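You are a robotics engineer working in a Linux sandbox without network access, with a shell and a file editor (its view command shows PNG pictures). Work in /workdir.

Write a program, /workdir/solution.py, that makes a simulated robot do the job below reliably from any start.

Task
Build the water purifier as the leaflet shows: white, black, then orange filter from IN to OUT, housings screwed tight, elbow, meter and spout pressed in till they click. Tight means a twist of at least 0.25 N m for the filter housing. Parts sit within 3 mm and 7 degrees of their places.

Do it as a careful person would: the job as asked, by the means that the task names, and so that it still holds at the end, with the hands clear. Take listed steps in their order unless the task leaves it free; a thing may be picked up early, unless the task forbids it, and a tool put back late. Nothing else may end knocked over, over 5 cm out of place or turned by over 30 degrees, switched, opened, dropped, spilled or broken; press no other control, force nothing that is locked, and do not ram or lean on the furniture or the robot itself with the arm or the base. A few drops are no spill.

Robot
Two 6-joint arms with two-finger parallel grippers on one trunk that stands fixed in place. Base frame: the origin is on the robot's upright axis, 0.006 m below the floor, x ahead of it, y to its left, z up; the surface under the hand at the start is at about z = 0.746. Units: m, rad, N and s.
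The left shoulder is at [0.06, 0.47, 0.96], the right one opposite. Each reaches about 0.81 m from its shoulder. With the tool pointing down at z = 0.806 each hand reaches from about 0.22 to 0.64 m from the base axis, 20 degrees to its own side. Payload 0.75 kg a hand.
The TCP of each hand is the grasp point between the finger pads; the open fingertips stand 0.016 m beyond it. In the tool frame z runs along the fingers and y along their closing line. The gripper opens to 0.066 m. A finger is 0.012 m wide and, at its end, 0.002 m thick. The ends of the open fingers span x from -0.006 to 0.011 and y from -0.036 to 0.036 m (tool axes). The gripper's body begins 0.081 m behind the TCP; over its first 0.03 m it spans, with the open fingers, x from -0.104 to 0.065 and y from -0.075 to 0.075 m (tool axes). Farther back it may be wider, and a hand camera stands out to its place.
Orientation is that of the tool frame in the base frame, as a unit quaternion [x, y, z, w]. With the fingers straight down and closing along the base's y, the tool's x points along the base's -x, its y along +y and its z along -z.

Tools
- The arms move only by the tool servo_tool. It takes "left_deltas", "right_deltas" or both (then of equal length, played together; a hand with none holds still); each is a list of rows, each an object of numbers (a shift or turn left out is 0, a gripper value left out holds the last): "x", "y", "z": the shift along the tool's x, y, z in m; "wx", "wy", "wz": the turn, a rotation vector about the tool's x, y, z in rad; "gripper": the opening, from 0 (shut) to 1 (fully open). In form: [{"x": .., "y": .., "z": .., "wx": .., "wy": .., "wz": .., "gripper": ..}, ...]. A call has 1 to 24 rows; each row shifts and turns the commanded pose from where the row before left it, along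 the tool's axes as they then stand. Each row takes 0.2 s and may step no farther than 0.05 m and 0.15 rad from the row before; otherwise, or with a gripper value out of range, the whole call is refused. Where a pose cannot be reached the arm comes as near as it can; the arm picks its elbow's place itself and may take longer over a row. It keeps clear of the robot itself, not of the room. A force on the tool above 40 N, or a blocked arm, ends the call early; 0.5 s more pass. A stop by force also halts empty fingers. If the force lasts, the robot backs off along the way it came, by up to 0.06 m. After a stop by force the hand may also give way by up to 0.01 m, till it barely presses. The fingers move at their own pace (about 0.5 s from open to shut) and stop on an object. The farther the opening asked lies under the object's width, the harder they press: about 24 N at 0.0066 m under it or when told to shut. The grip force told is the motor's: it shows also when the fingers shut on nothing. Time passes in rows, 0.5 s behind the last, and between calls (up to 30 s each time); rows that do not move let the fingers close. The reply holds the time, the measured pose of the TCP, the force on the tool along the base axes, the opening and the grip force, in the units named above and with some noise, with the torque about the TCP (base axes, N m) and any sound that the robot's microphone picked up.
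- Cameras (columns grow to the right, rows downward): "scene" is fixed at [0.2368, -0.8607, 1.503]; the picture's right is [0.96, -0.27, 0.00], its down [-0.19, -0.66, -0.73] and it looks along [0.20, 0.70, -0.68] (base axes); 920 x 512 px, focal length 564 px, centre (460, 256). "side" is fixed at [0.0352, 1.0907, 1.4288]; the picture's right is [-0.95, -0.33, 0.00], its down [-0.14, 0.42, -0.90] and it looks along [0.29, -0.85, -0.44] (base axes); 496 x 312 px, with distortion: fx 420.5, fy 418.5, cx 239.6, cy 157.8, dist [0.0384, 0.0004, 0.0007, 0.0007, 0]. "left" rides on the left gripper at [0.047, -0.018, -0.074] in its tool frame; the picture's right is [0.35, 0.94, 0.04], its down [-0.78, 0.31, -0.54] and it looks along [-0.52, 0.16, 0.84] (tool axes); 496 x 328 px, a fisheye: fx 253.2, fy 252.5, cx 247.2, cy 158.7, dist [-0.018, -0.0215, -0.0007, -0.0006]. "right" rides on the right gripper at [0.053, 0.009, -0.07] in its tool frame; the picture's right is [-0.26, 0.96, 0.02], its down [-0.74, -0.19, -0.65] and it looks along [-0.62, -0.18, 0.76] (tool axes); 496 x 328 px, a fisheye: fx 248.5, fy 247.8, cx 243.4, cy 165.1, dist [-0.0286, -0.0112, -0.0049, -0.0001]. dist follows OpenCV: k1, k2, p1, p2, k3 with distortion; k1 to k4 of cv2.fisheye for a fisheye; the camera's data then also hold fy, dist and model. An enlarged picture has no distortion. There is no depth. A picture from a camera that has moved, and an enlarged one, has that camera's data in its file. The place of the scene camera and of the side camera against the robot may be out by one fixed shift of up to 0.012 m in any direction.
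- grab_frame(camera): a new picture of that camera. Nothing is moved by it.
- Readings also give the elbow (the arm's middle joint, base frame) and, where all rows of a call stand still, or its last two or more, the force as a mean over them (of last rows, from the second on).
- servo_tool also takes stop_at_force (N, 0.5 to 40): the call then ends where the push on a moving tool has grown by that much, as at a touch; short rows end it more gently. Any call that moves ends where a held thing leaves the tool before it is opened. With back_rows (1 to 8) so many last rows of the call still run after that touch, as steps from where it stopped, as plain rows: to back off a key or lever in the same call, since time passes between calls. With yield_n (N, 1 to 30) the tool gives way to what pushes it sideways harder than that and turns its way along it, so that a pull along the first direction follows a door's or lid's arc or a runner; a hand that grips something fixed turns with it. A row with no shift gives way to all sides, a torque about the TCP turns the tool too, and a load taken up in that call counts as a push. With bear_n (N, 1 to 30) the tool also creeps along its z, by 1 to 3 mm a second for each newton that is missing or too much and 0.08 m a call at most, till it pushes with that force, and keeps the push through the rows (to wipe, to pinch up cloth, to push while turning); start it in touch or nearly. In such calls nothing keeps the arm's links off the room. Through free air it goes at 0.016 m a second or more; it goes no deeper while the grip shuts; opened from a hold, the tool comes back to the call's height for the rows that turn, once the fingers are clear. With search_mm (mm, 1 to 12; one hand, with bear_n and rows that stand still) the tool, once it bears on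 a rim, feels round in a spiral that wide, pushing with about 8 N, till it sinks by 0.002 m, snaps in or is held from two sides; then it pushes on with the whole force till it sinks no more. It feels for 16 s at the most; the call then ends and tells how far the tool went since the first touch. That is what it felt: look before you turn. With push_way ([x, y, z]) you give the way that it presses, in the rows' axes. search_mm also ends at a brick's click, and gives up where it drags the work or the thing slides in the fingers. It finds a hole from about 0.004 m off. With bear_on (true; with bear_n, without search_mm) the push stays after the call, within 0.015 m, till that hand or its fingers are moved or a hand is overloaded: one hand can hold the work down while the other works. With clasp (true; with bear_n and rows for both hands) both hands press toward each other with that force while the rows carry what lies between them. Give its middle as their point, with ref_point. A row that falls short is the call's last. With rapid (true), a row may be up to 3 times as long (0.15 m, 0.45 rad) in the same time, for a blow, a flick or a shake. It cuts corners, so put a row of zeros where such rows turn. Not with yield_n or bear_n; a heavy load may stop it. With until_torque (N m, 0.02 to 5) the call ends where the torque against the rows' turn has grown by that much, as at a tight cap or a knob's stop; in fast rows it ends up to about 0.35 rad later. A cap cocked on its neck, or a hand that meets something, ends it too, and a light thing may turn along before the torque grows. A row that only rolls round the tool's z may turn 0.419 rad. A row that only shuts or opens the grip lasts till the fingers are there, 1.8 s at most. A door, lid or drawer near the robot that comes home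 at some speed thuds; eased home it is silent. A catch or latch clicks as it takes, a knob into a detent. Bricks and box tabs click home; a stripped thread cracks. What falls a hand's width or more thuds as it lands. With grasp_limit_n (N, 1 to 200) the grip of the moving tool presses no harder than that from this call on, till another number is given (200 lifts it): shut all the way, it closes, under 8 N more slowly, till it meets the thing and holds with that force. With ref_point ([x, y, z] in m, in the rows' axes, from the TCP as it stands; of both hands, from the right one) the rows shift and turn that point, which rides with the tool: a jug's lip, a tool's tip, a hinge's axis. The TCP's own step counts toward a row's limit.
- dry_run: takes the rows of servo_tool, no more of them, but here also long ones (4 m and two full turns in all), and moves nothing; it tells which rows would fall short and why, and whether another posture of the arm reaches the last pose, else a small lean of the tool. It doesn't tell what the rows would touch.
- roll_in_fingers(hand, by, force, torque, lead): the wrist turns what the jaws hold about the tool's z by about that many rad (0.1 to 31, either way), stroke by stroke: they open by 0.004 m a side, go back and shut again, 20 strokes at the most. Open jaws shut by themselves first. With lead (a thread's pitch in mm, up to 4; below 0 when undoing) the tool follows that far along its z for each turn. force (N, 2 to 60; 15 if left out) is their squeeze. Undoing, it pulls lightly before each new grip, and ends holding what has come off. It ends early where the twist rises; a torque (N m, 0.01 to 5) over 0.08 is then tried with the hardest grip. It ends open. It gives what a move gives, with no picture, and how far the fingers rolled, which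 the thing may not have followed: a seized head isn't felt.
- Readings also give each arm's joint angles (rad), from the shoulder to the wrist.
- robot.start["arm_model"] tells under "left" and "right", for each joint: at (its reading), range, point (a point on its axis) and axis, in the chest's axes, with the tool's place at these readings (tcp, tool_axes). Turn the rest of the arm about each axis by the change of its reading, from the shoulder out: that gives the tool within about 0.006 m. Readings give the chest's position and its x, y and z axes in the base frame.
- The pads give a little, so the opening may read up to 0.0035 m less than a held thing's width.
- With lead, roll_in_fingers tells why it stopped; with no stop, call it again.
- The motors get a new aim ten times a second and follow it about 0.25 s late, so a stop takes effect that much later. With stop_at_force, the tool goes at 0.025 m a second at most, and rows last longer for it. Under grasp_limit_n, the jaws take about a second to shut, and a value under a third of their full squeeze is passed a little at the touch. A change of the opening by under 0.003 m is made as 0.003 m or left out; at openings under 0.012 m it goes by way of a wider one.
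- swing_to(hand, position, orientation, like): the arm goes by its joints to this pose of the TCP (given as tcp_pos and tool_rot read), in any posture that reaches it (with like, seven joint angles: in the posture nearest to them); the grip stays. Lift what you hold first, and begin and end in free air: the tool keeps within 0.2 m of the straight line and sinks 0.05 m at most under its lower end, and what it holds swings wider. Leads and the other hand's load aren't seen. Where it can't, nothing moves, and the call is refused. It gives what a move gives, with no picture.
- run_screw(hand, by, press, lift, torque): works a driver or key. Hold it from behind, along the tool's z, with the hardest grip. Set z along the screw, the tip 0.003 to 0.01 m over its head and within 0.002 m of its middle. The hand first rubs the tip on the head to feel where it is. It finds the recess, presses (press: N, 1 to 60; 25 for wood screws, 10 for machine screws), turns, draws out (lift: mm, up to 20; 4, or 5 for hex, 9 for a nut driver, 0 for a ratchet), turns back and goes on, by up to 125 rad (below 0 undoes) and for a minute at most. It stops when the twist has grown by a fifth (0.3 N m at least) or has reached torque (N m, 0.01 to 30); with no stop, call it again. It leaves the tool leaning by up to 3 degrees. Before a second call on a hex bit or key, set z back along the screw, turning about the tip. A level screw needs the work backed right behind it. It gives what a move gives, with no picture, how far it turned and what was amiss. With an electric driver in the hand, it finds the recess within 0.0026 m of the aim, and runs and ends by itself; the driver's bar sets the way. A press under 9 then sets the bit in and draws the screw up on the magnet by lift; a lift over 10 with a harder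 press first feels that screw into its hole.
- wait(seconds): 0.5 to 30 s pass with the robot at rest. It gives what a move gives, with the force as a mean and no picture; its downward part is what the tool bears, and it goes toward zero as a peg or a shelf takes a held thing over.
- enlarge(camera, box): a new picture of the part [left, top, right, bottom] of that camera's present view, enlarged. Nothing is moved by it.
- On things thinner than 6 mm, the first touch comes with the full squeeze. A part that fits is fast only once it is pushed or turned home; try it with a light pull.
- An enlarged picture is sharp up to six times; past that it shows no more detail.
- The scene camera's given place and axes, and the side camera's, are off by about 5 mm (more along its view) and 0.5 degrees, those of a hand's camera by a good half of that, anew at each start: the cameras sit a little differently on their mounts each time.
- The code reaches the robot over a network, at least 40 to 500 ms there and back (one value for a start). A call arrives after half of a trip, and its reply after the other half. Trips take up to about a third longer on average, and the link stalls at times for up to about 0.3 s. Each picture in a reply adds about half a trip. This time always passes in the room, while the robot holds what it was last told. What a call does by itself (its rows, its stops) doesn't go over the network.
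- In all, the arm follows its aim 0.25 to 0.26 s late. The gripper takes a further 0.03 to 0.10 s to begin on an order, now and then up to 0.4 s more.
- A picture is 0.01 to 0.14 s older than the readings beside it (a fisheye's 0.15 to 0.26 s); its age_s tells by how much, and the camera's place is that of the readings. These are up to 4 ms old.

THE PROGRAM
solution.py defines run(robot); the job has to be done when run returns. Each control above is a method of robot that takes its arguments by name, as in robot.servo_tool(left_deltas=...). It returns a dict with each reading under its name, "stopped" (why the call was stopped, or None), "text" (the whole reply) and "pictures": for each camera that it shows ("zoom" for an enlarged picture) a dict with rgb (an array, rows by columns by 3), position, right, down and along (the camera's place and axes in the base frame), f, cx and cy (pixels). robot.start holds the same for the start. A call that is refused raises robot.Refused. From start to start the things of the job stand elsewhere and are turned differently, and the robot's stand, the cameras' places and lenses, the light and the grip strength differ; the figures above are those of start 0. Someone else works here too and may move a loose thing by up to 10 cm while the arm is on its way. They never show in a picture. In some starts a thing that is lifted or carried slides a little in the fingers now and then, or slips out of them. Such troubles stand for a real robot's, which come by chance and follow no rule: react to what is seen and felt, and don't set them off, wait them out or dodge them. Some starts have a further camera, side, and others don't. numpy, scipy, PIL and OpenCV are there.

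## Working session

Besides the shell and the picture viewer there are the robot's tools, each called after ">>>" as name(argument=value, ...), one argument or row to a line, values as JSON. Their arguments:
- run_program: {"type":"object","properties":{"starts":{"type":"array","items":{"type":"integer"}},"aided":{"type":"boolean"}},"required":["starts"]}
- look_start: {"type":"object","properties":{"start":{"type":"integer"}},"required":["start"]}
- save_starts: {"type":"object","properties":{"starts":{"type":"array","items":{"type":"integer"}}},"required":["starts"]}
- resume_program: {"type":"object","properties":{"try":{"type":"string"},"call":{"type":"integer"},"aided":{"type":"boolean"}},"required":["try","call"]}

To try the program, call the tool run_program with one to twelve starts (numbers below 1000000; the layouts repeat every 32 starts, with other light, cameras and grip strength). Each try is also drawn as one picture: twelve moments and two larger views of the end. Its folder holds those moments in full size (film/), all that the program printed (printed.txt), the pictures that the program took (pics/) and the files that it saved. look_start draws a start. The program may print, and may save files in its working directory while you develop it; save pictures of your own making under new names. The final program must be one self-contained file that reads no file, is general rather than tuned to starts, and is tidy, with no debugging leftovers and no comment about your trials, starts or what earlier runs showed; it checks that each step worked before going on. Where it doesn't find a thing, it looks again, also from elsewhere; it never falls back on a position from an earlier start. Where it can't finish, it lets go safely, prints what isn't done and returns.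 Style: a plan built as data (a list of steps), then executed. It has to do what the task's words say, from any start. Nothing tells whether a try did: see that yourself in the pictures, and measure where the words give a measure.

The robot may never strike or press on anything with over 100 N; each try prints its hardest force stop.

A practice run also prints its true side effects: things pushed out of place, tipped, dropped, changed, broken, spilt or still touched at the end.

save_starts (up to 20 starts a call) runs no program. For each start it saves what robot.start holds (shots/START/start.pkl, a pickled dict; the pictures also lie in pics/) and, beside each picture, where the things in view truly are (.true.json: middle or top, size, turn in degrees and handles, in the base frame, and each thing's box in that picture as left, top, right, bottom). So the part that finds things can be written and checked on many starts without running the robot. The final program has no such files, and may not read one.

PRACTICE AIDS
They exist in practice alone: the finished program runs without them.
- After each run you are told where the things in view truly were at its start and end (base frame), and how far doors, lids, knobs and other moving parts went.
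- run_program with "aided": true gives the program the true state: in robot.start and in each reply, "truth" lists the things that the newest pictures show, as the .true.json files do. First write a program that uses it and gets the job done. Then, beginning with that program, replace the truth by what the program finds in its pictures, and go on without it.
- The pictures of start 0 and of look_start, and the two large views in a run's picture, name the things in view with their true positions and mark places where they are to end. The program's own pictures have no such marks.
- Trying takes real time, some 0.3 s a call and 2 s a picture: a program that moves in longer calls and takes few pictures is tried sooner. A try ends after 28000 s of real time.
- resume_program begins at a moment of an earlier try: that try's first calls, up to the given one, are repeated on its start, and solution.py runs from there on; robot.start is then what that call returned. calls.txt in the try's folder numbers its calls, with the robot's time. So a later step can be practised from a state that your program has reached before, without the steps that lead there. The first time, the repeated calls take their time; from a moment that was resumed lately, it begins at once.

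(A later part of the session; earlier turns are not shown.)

View /workdir/v/a.png

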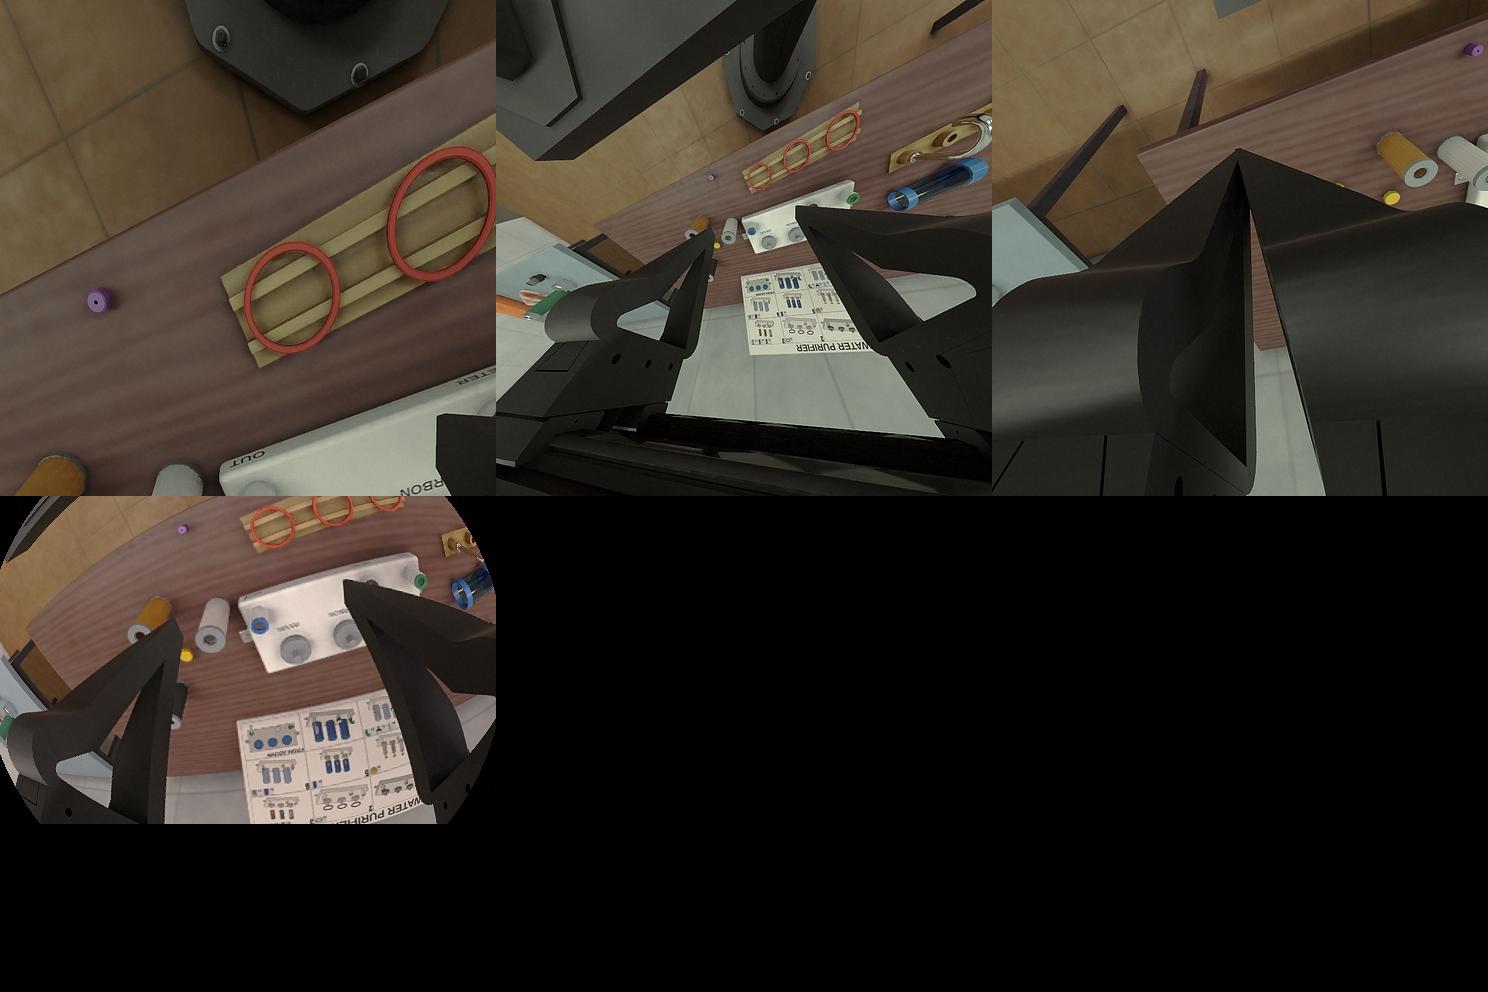

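```bash
cd /workdir
cat > src/exp_base.py <<'EOF'
import numpy as np, pickle, time, cv2, os
from scipy.spatial.transform import Rotation as Rot
np.set_printoptions(precision=4,suppress=True,linewidth=200)
def rz(a): c,s=np.cos(a),np.sin(a); return np.array([[c,-s,0],[s,c,0],[0,0,1.]])
def ry(a): c,s=np.cos(a),np.sin(a); return np.array([[c,0,s],[0,1.,0],[-s,0,c]])
def rx(a): c,s=np.cos(a),np.sin(a); return np.array([[1.,0,0],[0,c,-s],[0,s,c]])
SH={'left':np.array([.06,.47,.96]),'right':np.array([.06,-.47,.96])}
D=np.pi/180
def ori(psi,th,phi=0): return rz(psi)@ry(np.pi-th)@rz(phi)
def heading(h,p): return np.arctan2(p[1]-SH[h][1],p[0]-SH[h][0])
def reach(h,p,R): return np.linalg.norm(p-R[:,2]*.1997-SH[h])
def proj(c,P):
    d=np.atleast_2d(P)-c['position']; x,y,z=d@c['right'],d@c['down'],d@c['along']
    if c.get('model')=='fisheye':
        r=np.hypot(x,y); t=np.arctan2(r,z); k=c['dist']; td=t*(1+k[0]*t**2+k[1]*t**4+k[2]*t**6+k[3]*t**8); x,y=x*td/r,y*td/r
    else:
        x,y=x/z,y/z
        if c.get('model')=='radial':
            k=c['dist'];r2=x*x+y*y;g=1+k[0]*r2+k[1]*r2*r2; x,y=x*g,y*g
    return np.c_[c['cx']+c['f']*x,c['cy']+c.get('fy',c['f'])*y]
class X:
    def __init__(s,robot):
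        s.r=robot; s.last=robot.start; s.log=[]; s.tag=''
        s.cmd={h:s.pose(h) for h in SH}; s.cams=dict(robot.start['pictures'])
        s.mount={}
        for h in SH:
            p,R=s.pose(h);c=s.cams[h]
            s.mount[h]={k:R.T@(c[k]-(p if k=='position' else 0)) for k in('position','right','down','along')}
        s.log.append(dict(name='start',tag='',r=dict(robot.start)))
    def pose(s,h): return np.array(s.last[h+'_tcp_pos']),Rot.from_quat(s.last[h+'_tool_rot']).as_matrix()
    def call(s,name,**k):
        r=getattr(s.r,name)(**k)
        if 'time' in r: s.last=r
        s.log.append(dict(name=name,tag=s.tag,k=k,r=r,cmd=dict(s.cmd),last={a:b for a,b in s.last.items() if a not in('pictures','text')}))
        return r
    def swing(s,h,p,R):
        s.cmd[h]=(np.array(p),R)
        return s.call('swing_to',hand=h,position=list(map(float,p)),orientation=list(map(float,Rot.from_matrix(R).as_quat())))
    def rows(s,h,way,step=.03,turn=.12):
        p0,R0=s.cmd[h]; rows=[]
        for p,R in way:
            w=Rot.from_matrix(R0.T@R).as_rotvec(); n=max(1,int(np.ceil(max(np.linalg.norm(p-p0)/step,np.linalg.norm(w)/turn))))
            for i in range(n):
                d=(R0@Rot.from_rotvec(w*i/n).as_matrix()).T@(p-p0)/n
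                rows.append(dict(zip(('x','y','z','wx','wy','wz'),map(float,np.r_[d,w/n]))))
            p0,R0=p,R
        s.cmd[h]=(np.array(p0),R0)
        return rows
    def move(s,h,p,R=None,step=.03,turn=.12,tail=0,**k):
        R=s.cmd[h][1] if R is None else R
        rows=s.rows(h,[(np.array(p),R)],step,turn)+[{}]*tail
        for i in range(0,len(rows),24):
            r=s.call('servo_tool',**{h+'_deltas':rows[i:i+24]},**k)
            if r['stopped']: s.cmd[h]=s.pose(h); break
        return r
    def grip(s,h,w,**k): return s.call('servo_tool',**{h+'_deltas':[{'gripper':min(1,w/.066)}]},**k)
    def cam(s,n):
        if n not in SH: return s.cams[n]
        p,R=s.pose(n); c=dict(s.cams[n]); c.update({k:R@v+(p if k=='position' else 0) for k,v in s.mount[n].items()}); return c
    def zoom(s,n,P,rad):
        c=s.cam(n); uv=proj(c,P)[0]; r=rad/np.linalg.norm(P-c['position'])*c['f']; H,W=c['rgb'].shape[:2]
        b=[max(0,uv[0]-r),max(0,uv[1]-r),min(W,uv[0]+r),min(H,uv[1]+r)]
        if b[2]-b[0]<12 or b[3]-b[1]<12: return None
        return s.call('enlarge',camera=n,box=[int(v) for v in b])
    def park(s):
        s.swing('right',[.2,-.7,1.1],ori(-60*D,0)); s.swing('left',[.2,.7,1.1],ori(60*D,0))
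    def save(s): pickle.dump(s.log,open('log.pkl','wb'))
EOF
cat src/exp_base.py > solution.py; cat >> solution.py <<'EOF'
def run(robot):
    x=X(robot)
    try: go(x,robot)
    finally: x.save()
def go(x,robot):
    T=robot.start['truth']; zt=[t for t in T if t['name']=='white filter'][0]['foot_top_z'][0]
    x.park(); x.tag='wide'
    pic=x.call('grab_frame',camera='scene')['pictures']['scene']; x.call('grab_frame',camera='side')
    rings=np.array([t['centre'] for t in T if t['name']=='sealing ring']).mean(0)
    M=rings+[.16,0,.02]
    for n in('scene','side'):
        x.tag='man'; x.zoom(n,M,.15)
        for dy in(-.1,0,.1): x.zoom(n,M+[0,dy,0],.07)
    for t in T:
        x.tag=t['name']; x.zoom('scene',np.array(t['centre']),.075)
    rng=np.random.default_rng(1)
    for h in('right','left'):
        sg=1 if h=='left' else -1
        x.tag='cal'
        x.swing(h,[.35,sg*.2,1.03],ori(-sg*40*D,0))
        n=0
        while n<14:
            p=np.array([M[0]+rng.uniform(-.17,0),M[1]+sg*rng.uniform(0,.25),zt+rng.uniform(.17,.26)])
            R=ori(heading(h,M)+rng.uniform(-30,30)*D,rng.uniform(-5,40)*D,rng.uniform(-20,20)*D)
            c=p+R@x.mount[h]['position']; a=R@x.mount[h]['along']; d=(M-c)/np.linalg.norm(M-c)
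            if reach(h,p,R)>.595 or d@a<np.cos(30*D): continue
            n+=1
            x.move(h,p,R,tail=2); x.call('enlarge',camera=h,box=[60,10,436,318])
        x.tag='hys'
        p=np.array([M[0]-.06,sg*.1,zt+.2]);R=ori(heading(h,p),25*D)
        x.move(h,p,R,tail=2)
        if h=='right':
            for ax in range(3):
                for d in [1]*5+[-1]*10+[1]*5:
                    x.move(h,x.cmd[h][0]+np.eye(3)[ax]*d*.002)
        x.tag='fing'
        for w in(.066,.04,.02,0):
            x.grip(h,w); x.call('wait',seconds=.5); x.call('enlarge',camera=h,box=[110,30,386,300])
        x.grip(h,.066)
        x.swing(h,[.2,sg*.7,1.1],ori(sg*60*D,0))
EOF
```

```text
(no output)
```

>>> run_program(
  starts=[0,7,9],
  aided=true,
)

```text
start 0: the program ran to its end; ended at 165 s after 176 calls; force stops 0; side effects: none; picture: runs/004_start0/film.png
truly, at the start (base frame, m): sealing ring middle [0.335, -0.027, 0.763], turned 99.0 degrees; white filter middle [0.454, -0.326, 0.794], turned 52.0 degrees; filter plug middle [0.516, -0.413, 0.755], turned -53.0 degrees; sealing ring middle [0.346, -0.117, 0.763], turned 97.0 degrees; black filter middle [0.593, -0.472, 0.794], turned -7.0 degrees; filter plug middle [0.675, 0.083, 0.755], turned 20.0 degrees; sealing ring middle [0.356, -0.206, 0.763], turned -64.0 degrees; orange filter middle [0.416, -0.414, 0.794], turned 152.0 degrees; filter plug middle [0.47, -0.499, 0.755], turned 16.0 degrees; inlet strainer middle [0.565, -0.561, 0.755], turned -157.0 degrees; flow restrictor middle [0.316, -0.321, 0.755], turned 160.0 degrees; filter housing middle [0.669, 0.235, 0.776], turned 96.0 degrees; filter housing middle [0.4, 0.363, 0.776], turned -162.0 degrees; filter housing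 middle [0.514, 0.181, 0.776], turned -75.0 degrees; inlet elbow middle [0.361, 0.259, 0.755], turned 60.0 degrees; pressure meter middle [0.583, 0.075, 0.767], turned -111.0 degrees
truly, at the end (base frame, m): sealing ring middle [0.335, -0.027, 0.763], turned 99.0 degrees; white filter middle [0.454, -0.326, 0.794], turned 52.0 degrees; filter plug middle [0.516, -0.413, 0.755], turned -53.0 degrees; sealing ring middle [0.346, -0.117, 0.763], turned 97.0 degrees; black filter middle [0.593, -0.472, 0.794], turned -7.0 degrees; filter plug middle [0.675, 0.083, 0.755], turned 20.0 degrees; sealing ring middle [0.356, -0.206, 0.763], turned -64.0 degrees; orange filter middle [0.416, -0.414, 0.794], turned 152.0 degrees; filter plug middle [0.47, -0.499, 0.755], turned 16.0 degrees; inlet strainer middle [0.565, -0.561, 0.755], turned -157.0 degrees; flow restrictor middle [0.316, -0.321, 0.755], turned 160.0 degrees; filter housing middle [0.669, 0.235, 0.776], turned 96.0 degrees; filter housing middle [0.4, 0.363, 0.776], turned -162.0 degrees; filter housing middle [0.514, 0.181, 0.776], turned -75.0 degrees; inlet elbow middle [0.361, 0.259, 0.755], turned 60.0 degrees; pressure meter middle [0.583, 0.075, 0.767], turned -111.0 degrees

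start 7: the program ran to its end; ended at 156 s after 176 calls; force stops 0; side effects: none; picture: runs/004_start7/film.png
truly, at the start (base frame, m): sealing ring middle [0.329, -0.007, 0.76], turned -72.0 degrees; white filter middle [0.516, -0.571, 0.791], turned 61.0 degrees; filter plug middle [0.536, -0.264, 0.752], turned -168.0 degrees; sealing ring middle [0.327, -0.096, 0.76], turned -92.0 degrees; black filter middle [0.44, -0.246, 0.791], turned -58.0 degrees; filter plug middle [0.313, -0.328, 0.752], turned 52.0 degrees; sealing ring middle [0.326, -0.187, 0.76], turned 89.0 degrees; orange filter middle [0.601, -0.117, 0.791], turned -127.0 degrees; filter plug middle [0.462, -0.321, 0.752], turned -112.0 degrees; inlet strainer middle [0.287, -0.266, 0.752], turned 10.0 degrees; flow restrictor middle [0.372, 0.428, 0.752], turned 30.0 degrees; filter housing middle [0.534, 0.157, 0.773], turned -5.0 degrees; filter housing middle [0.553, 0.25, 0.773], turned -20.0 degrees; filter housing middle [0.438, 0.32, 0.773], turned 59.0 degrees; inlet elbow middle [0.351, 0.109, 0.753], turned -3.0 degrees; pressure meter middle [0.304, 0.371, 0.764], turned 23.0 degrees
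truly, at the end (base frame, m): sealing ring middle [0.329, -0.007, 0.76], turned -72.0 degrees; white filter middle [0.516, -0.571, 0.791], turned 61.0 degrees; filter plug middle [0.536, -0.264, 0.752], turned -168.0 degrees; sealing ring middle [0.327, -0.096, 0.76], turned -92.0 degrees; black filter middle [0.44, -0.246, 0.791], turned -58.0 degrees; filter plug middle [0.313, -0.328, 0.752], turned 52.0 degrees; sealing ring middle [0.326, -0.187, 0.76], turned 89.0 degrees; orange filter middle [0.601, -0.117, 0.791], turned -127.0 degrees; filter plug middle [0.462, -0.321, 0.752], turned -112.0 degrees; inlet strainer middle [0.287, -0.266, 0.752], turned 10.0 degrees; flow restrictor middle [0.372, 0.428, 0.752], turned 30.0 degrees; filter housing middle [0.534, 0.157, 0.773], turned -5.0 degrees; filter housing middle [0.553, 0.25, 0.773], turned -20.0 degrees; filter housing middle [0.438, 0.32, 0.773], turned 59.0 degrees; inlet elbow middle [0.351, 0.109, 0.753], turned -3.0 degrees; pressure meter middle [0.304, 0.371, 0.764], turned 23.0 degrees

start 9: the program ran to its end; ended at 149 s after 176 calls; force stops 0; side effects: none; picture: runs/004_start9/film.png
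truly, at the start (base frame, m): sealing ring middle [0.39, 0.195, 0.75], turned 98.0 degrees; white filter middle [0.423, -0.157, 0.781], turned -172.0 degrees; filter plug middle [0.69, -0.205, 0.742], turned -8.0 degrees; sealing ring middle [0.403, 0.106, 0.75], turned 98.0 degrees; black filter middle [0.542, -0.132, 0.781], turned -157.0 degrees; filter plug middle [0.346, -0.078, 0.742], turned -20.0 degrees; sealing ring middle [0.416, 0.017, 0.75], turned 95.0 degrees; orange filter middle [0.437, -0.242, 0.781], turned 125.0 degrees; filter plug middle [0.584, -0.225, 0.742], turned 8.0 degrees; inlet strainer middle [0.557, -0.249, 0.743], turned -40.0 degrees; flow restrictor middle [0.662, 0.406, 0.743], turned -31.0 degrees; filter housing middle [0.661, -0.054, 0.764], turned 88.0 degrees; filter housing middle [0.706, 0.193, 0.764], turned 79.0 degrees; filter housing middle [0.789, 0.455, 0.764], turned -52.0 degrees; inlet elbow middle [0.622, 0.517, 0.744], turned 149.0 degrees; pressure meter middle [0.552, 0.348, 0.755], turned 151.0 degrees
truly, at the end (base frame, m): sealing ring middle [0.39, 0.195, 0.75], turned 98.0 degrees; white filter middle [0.423, -0.157, 0.781], turned -172.0 degrees; filter plug middle [0.69, -0.205, 0.742], turned -8.0 degrees; sealing ring middle [0.403, 0.106, 0.75], turned 98.0 degrees; black filter middle [0.542, -0.132, 0.781], turned -157.0 degrees; filter plug middle [0.346, -0.078, 0.742], turned -20.0 degrees; sealing ring middle [0.416, 0.017, 0.75], turned 95.0 degrees; orange filter middle [0.437, -0.242, 0.781], turned 125.0 degrees; filter plug middle [0.584, -0.225, 0.742], turned 8.0 degrees; inlet strainer middle [0.557, -0.249, 0.743], turned -40.0 degrees; flow restrictor middle [0.662, 0.406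, 0.743], turned -31.0 degrees; filter housing middle [0.661, -0.054, 0.764], turned 88.0 degrees; filter housing middle [0.706, 0.193, 0.764], turned 79.0 degrees; filter housing middle [0.789, 0.455, 0.764], turned -52.0 degrees; inlet elbow middle [0.622, 0.517, 0.744], turned 149.0 degrees; pressure meter middle [0.552, 0.348, 0.755], turned 151.0 degrees
```

```bash
cd /workdir; df -h . | tail -1; ls -la runs/004_start0; python3 - <<'EOF'
import pickle,numpy as np,cv2
from scipy.spatial.transform import Rotation as Rot
np.set_printoptions(precision=1,suppress=True,linewidth=200)
L=pickle.load(open('runs/004_start0/log.pkl','rb'))
H=[e for e in L if e['tag']=='hys'][:61]
p0=H[0]['cmd']['right'][0]
for e in H[:61:1]:
    r=e['r'];c=e['cmd']['right']
    print((c[0]-p0)*1e3,(np.array(r['right_tcp_pos'])-p0)*1e3,np.round(np.array(r['right_joint angles'])[[0,1,3,4,5,6]]*1000).astype(int),r['right_contact_force'],r['right_wrist_torque']) if H.index(e)%2==0 else 0
ims=[e['r']['pictures']['zoom']['rgb'] for e in L if e['tag']=='cal' and e['name']=='enlarge']
F=[e['r']['pictures']['zoom']['rgb'] for e in L if e['tag']=='fing' and e['name']=='enlarge']
M=np.vstack([np.hstack(ims[0:3]),np.hstack([ims[15],F[1],F[7]])])
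cv2.imwrite('v/a.png',M[...,::-1])
EOF
```

```text
/dev/vda        252G  1.7G   80G   3% /
total 62044
drwxr-xr-x  4 agent agent     4096 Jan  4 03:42 .
drwxr-xr-x 10 agent agent     4096 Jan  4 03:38 ..
-rw-r--r--  1 agent agent     3564 Jan  1  1970 calls.txt
drwxr-xr-x  2 agent agent     4096 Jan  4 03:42 film
-rw-r--r--  1 agent agent  1322967 Jan  1  1970 film.png
-rw-r--r--  1 agent agent 62178476 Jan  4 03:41 log.pkl
drwxr-xr-x  2 agent agent     4096 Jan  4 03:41 pics
-rw-r--r--  1 agent agent        0 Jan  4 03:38 printed.txt
-rw-r--r--  1 agent agent     5490 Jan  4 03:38 solution.py
[0. 0. 0.] [-2.6 -2.9 -9.2] [ 763  380 1518    3  833   -2] [-8.2, -7.6, -0.3] [0.13, 0.02, -0.01]
[4. 0. 0.] [ 0.  -2.4 -9.4] [ 759  387 1510    3  833   -9] [-8.6, -7.2, -1.4] [0.06, -0.12, 0.03]
[8. 0. 0.] [ 4.2 -2.7 -9.4] [ 754  396 1496    5  838  -16] [-8.7, -7.5, -1.4] [0.14, -0.25, 0.04]
[8. 0. 0.] [ 6.4 -2.4 -8.8] [ 750  400 1487    7  841  -19] [-3.9, -3.7, 0.1] [0.06, -0.09, 0.03]
[4. 0. 0.] [  4.   -1.7 -10.5] [ 756  400 1491    7  840  -14] [5.7, 5.1, 2.1] [-0.14, 0.2, -0.03]
[0. 0. 0.] [ -0.1  -1.8 -15.5] [ 761  400 1506    3  834   -5] [8.6, 7.7, -0.2] [-0.14, 0.24, -0.02]
[-4.  0.  0.] [ -4.3  -1.7 -18. ] [ 768  398 1518    0  829    3] [10.6, 9.6, -1.2] [-0.1, 0.25, 0.0]
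[-8.  0.  0.] [ -8.2  -2.  -19.1] [ 773  389 1536   -3  822   10] [10.2, 9.8, -0.7] [-0.09, 0.22, -0.02]
[-8.  0.  0.] [ -9.8  -2.1 -18.6] [ 775  384 1541   -3  822   14] [5.6, 5.7, -2.5] [-0.1, 0.16, -0.02]
[-4.  0.  0.] [ -8.8  -2.8 -18. ] [ 773  384 1539   -3  822    9] [-4.3, -2.6, -3.6] [0.06, -0.2, 0.01]
[0. 0. 0.] [ -4.2  -2.2 -12.4] [ 768  384 1524    0  827    0] [-7.1, -6.4, -1.8] [0.12, -0.24, 0.04]
[0. 4. 0.] [-1.6  0.3 -9.3] [ 768  389 1504    0  834    3] [-8.3, -9.1, -1.6] [0.18, -0.16, 0.02]
[0. 8. 0.] [-1.4  4.2 -9.3] [ 773  398 1492   -2  838    9] [-8.3, -8.4, -1.3] [0.23, -0.11, -0.04]
[0. 8. 0.] [-1.   6.5 -9.1] [ 775  403 1482   -3  843   14] [-2.2, -2.9, -0.8] [0.08, -0.03, 0.0]
[0. 4. 0.] [ -1.3   4.8 -10.9] [ 773  403 1487   -3  841    9] [6.0, 5.8, 2.2] [-0.21, 0.13, -0.02]
[0. 0. 0.] [ -2.    0.7 -15.9] [ 768  403 1503   -2  836    2] [9.2, 9.0, -0.1] [-0.25, 0.12, 0.02]
[ 0. -4.  0.] [ -1.2  -4.9 -18.9] [ 759  398 1518    3  829  -10] [9.9, 10.2, -1.0] [-0.24, 0.14, 0.04]
[ 0. -8.  0.] [ -2.   -8.6 -18.1] [ 754  387 1532    7  826  -17] [10.6, 10.0, -1.0] [-0.25, 0.14, 0.04]
[ 0. -8.  0.] [ -2.  -10.5 -18.7] [ 750  384 1541    9  822  -21] [4.7, 4.8, -3.6] [-0.02, -0.05, 0.03]
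[ 0. -4.  0.] [ -2.3  -8.2 -16.9] [ 754  384 1536    7  824  -14] [-3.7, -4.1, -3.7] [0.21, -0.09, -0.01]
[0. 0. 0.] [ -2.1  -3.9 -12.3] [ 761  384 1522    3  827   -5] [-7.3, -7.1, -2.3] [0.25, -0.13, -0.02]
[0. 0. 4.] [ -2.1  -3.1 -10.1] [ 763  384 1513    3  838   -5] [-5.7, -5.6, -3.4] [0.22, -0.17, 0.01]
[0. 0. 8.] [-2.8 -3.8 -9.1] [ 763  384 1508    3  850   -5] [-3.8, -4.4, -2.8] [0.23, -0.15, -0.01]
[0. 0. 8.] [-2.3 -3.2 -6.8] [ 763  384 1501    3  859   -5] [-0.2, 0.1, -0.3] [-0.14, 0.18, 0.0]
[0. 0. 4.] [-0.8 -1.9 -6. ] [ 763  384 1501    3  846   -3] [1.0, 1.1, 2.6] [-0.1, 0.22, -0.03]
[0. 0. 0.] [ 0.2 -0.8 -6.2] [ 763  384 1504    3  834   -3] [2.1, 1.9, 3.5] [-0.1, 0.24, -0.07]
[ 0.  0. -4.] [-0.1 -1.  -8.2] [ 763  384 1511    3  826   -3] [1.9, 1.6, 4.0] [-0.15, 0.23, -0.01]
[ 0.  0. -8.] [  0.   -0.9 -11.4] [ 763  387 1518    3  813   -3] [1.7, 1.3, 3.6] [-0.12, 0.23, -0.02]
[ 0.  0. -8.] [ -0.3  -0.9 -13.8] [ 763  389 1524    3  806   -3] [0.9, 1.4, 2.9] [0.06, -0.02, 0.01]
[ 0.  0. -4.] [ -1.1  -2.1 -14.6] [ 763  389 1524    3  815   -3] [-2.6, -3.1, -0.5] [0.24, -0.15, -0.03]
[0. 0. 0.] [ -2.5  -3.2 -14.8] [ 763  389 1522    3  829   -3] [-5.4, -5.2, -3.4] [0.18, -0.13, 0.01]
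```

View /workdir/v/a.png

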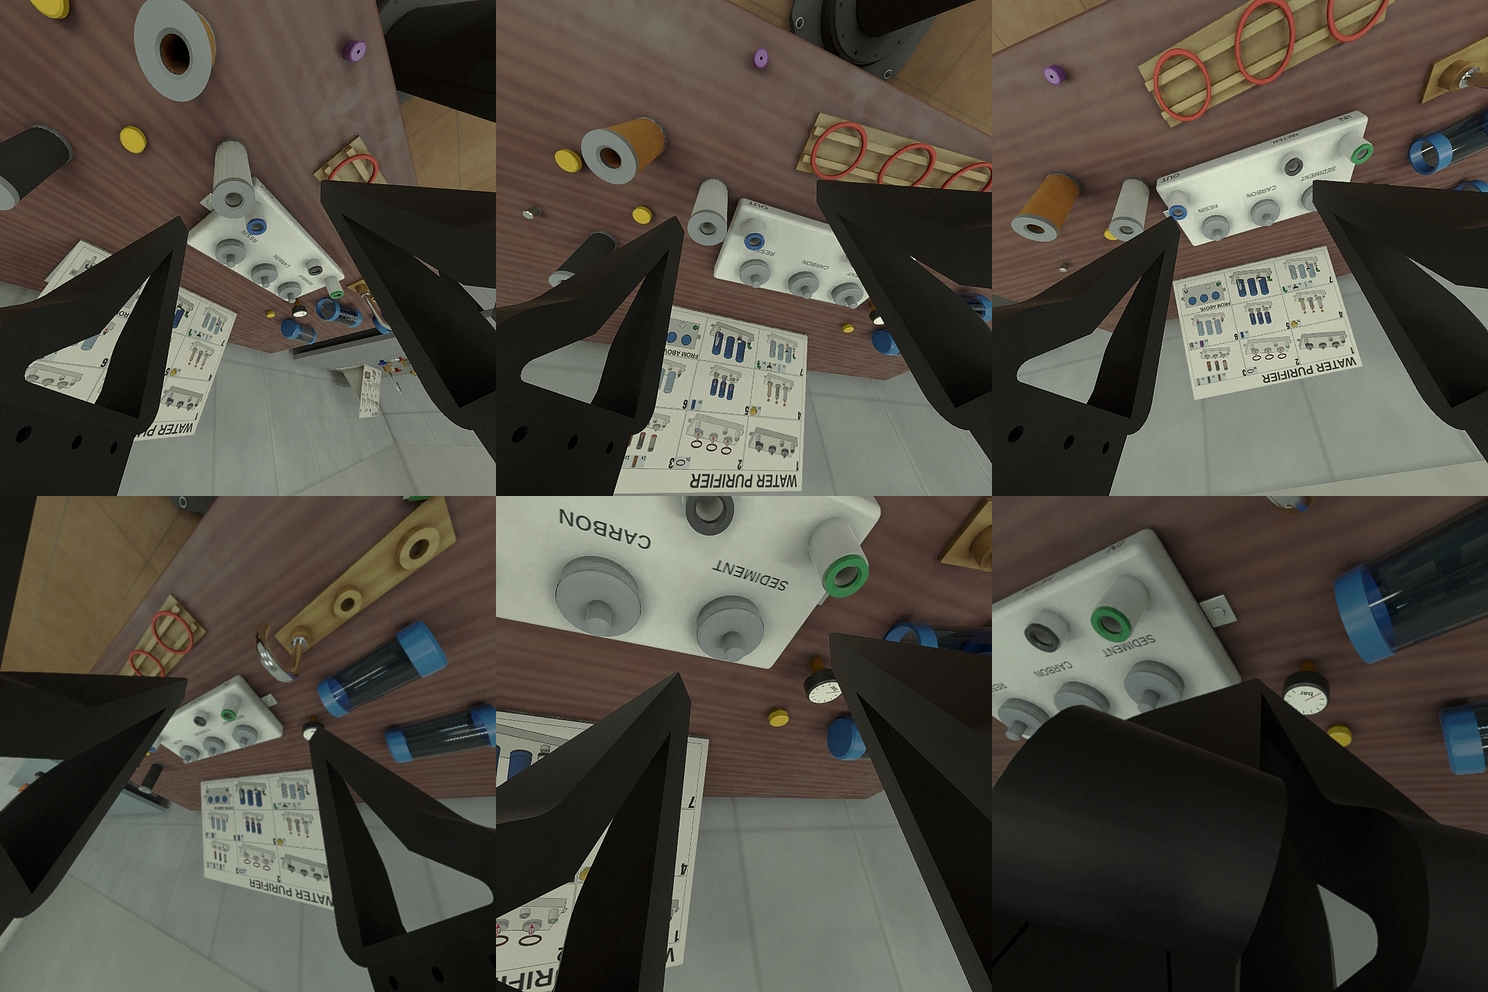

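```bash
cd /workdir; python3 - <<'EOF'
import pickle,numpy as np,cv2
def crops(s,tags):
    L=pickle.load(open(f'runs/004_start{s}/log.pkl','rb'));o=[]
    for t in tags:
        for e in L:
            if e['tag']==t and e['name']=='enlarge':
                o.append(e['r']['pictures']['zoom']['rgb']);break
    return o
tags=['filter housing','inlet elbow','pressure meter','inlet strainer','white filter','filter plug']
a=[c[:,204:716] for c in crops(9,tags)]
b=[c[:,204:716] for c in crops(7,tags)]
L=pickle.load(open(f'runs/004_start9/log.pkl','rb'))
m=[e['r']['pictures']['zoom']['rgb'] for e in L if e['tag']=='man' and e['name']=='enlarge']
M=np.vstack([np.hstack(a[:3]),np.hstack([a[3],b[1],b[0]]),np.hstack([m[1][:,104:616],m[3][:,154:666],a[4]])])
cv2.imwrite('v/a.png',M[...,::-1])
EOF
```

```text
(no output)
```

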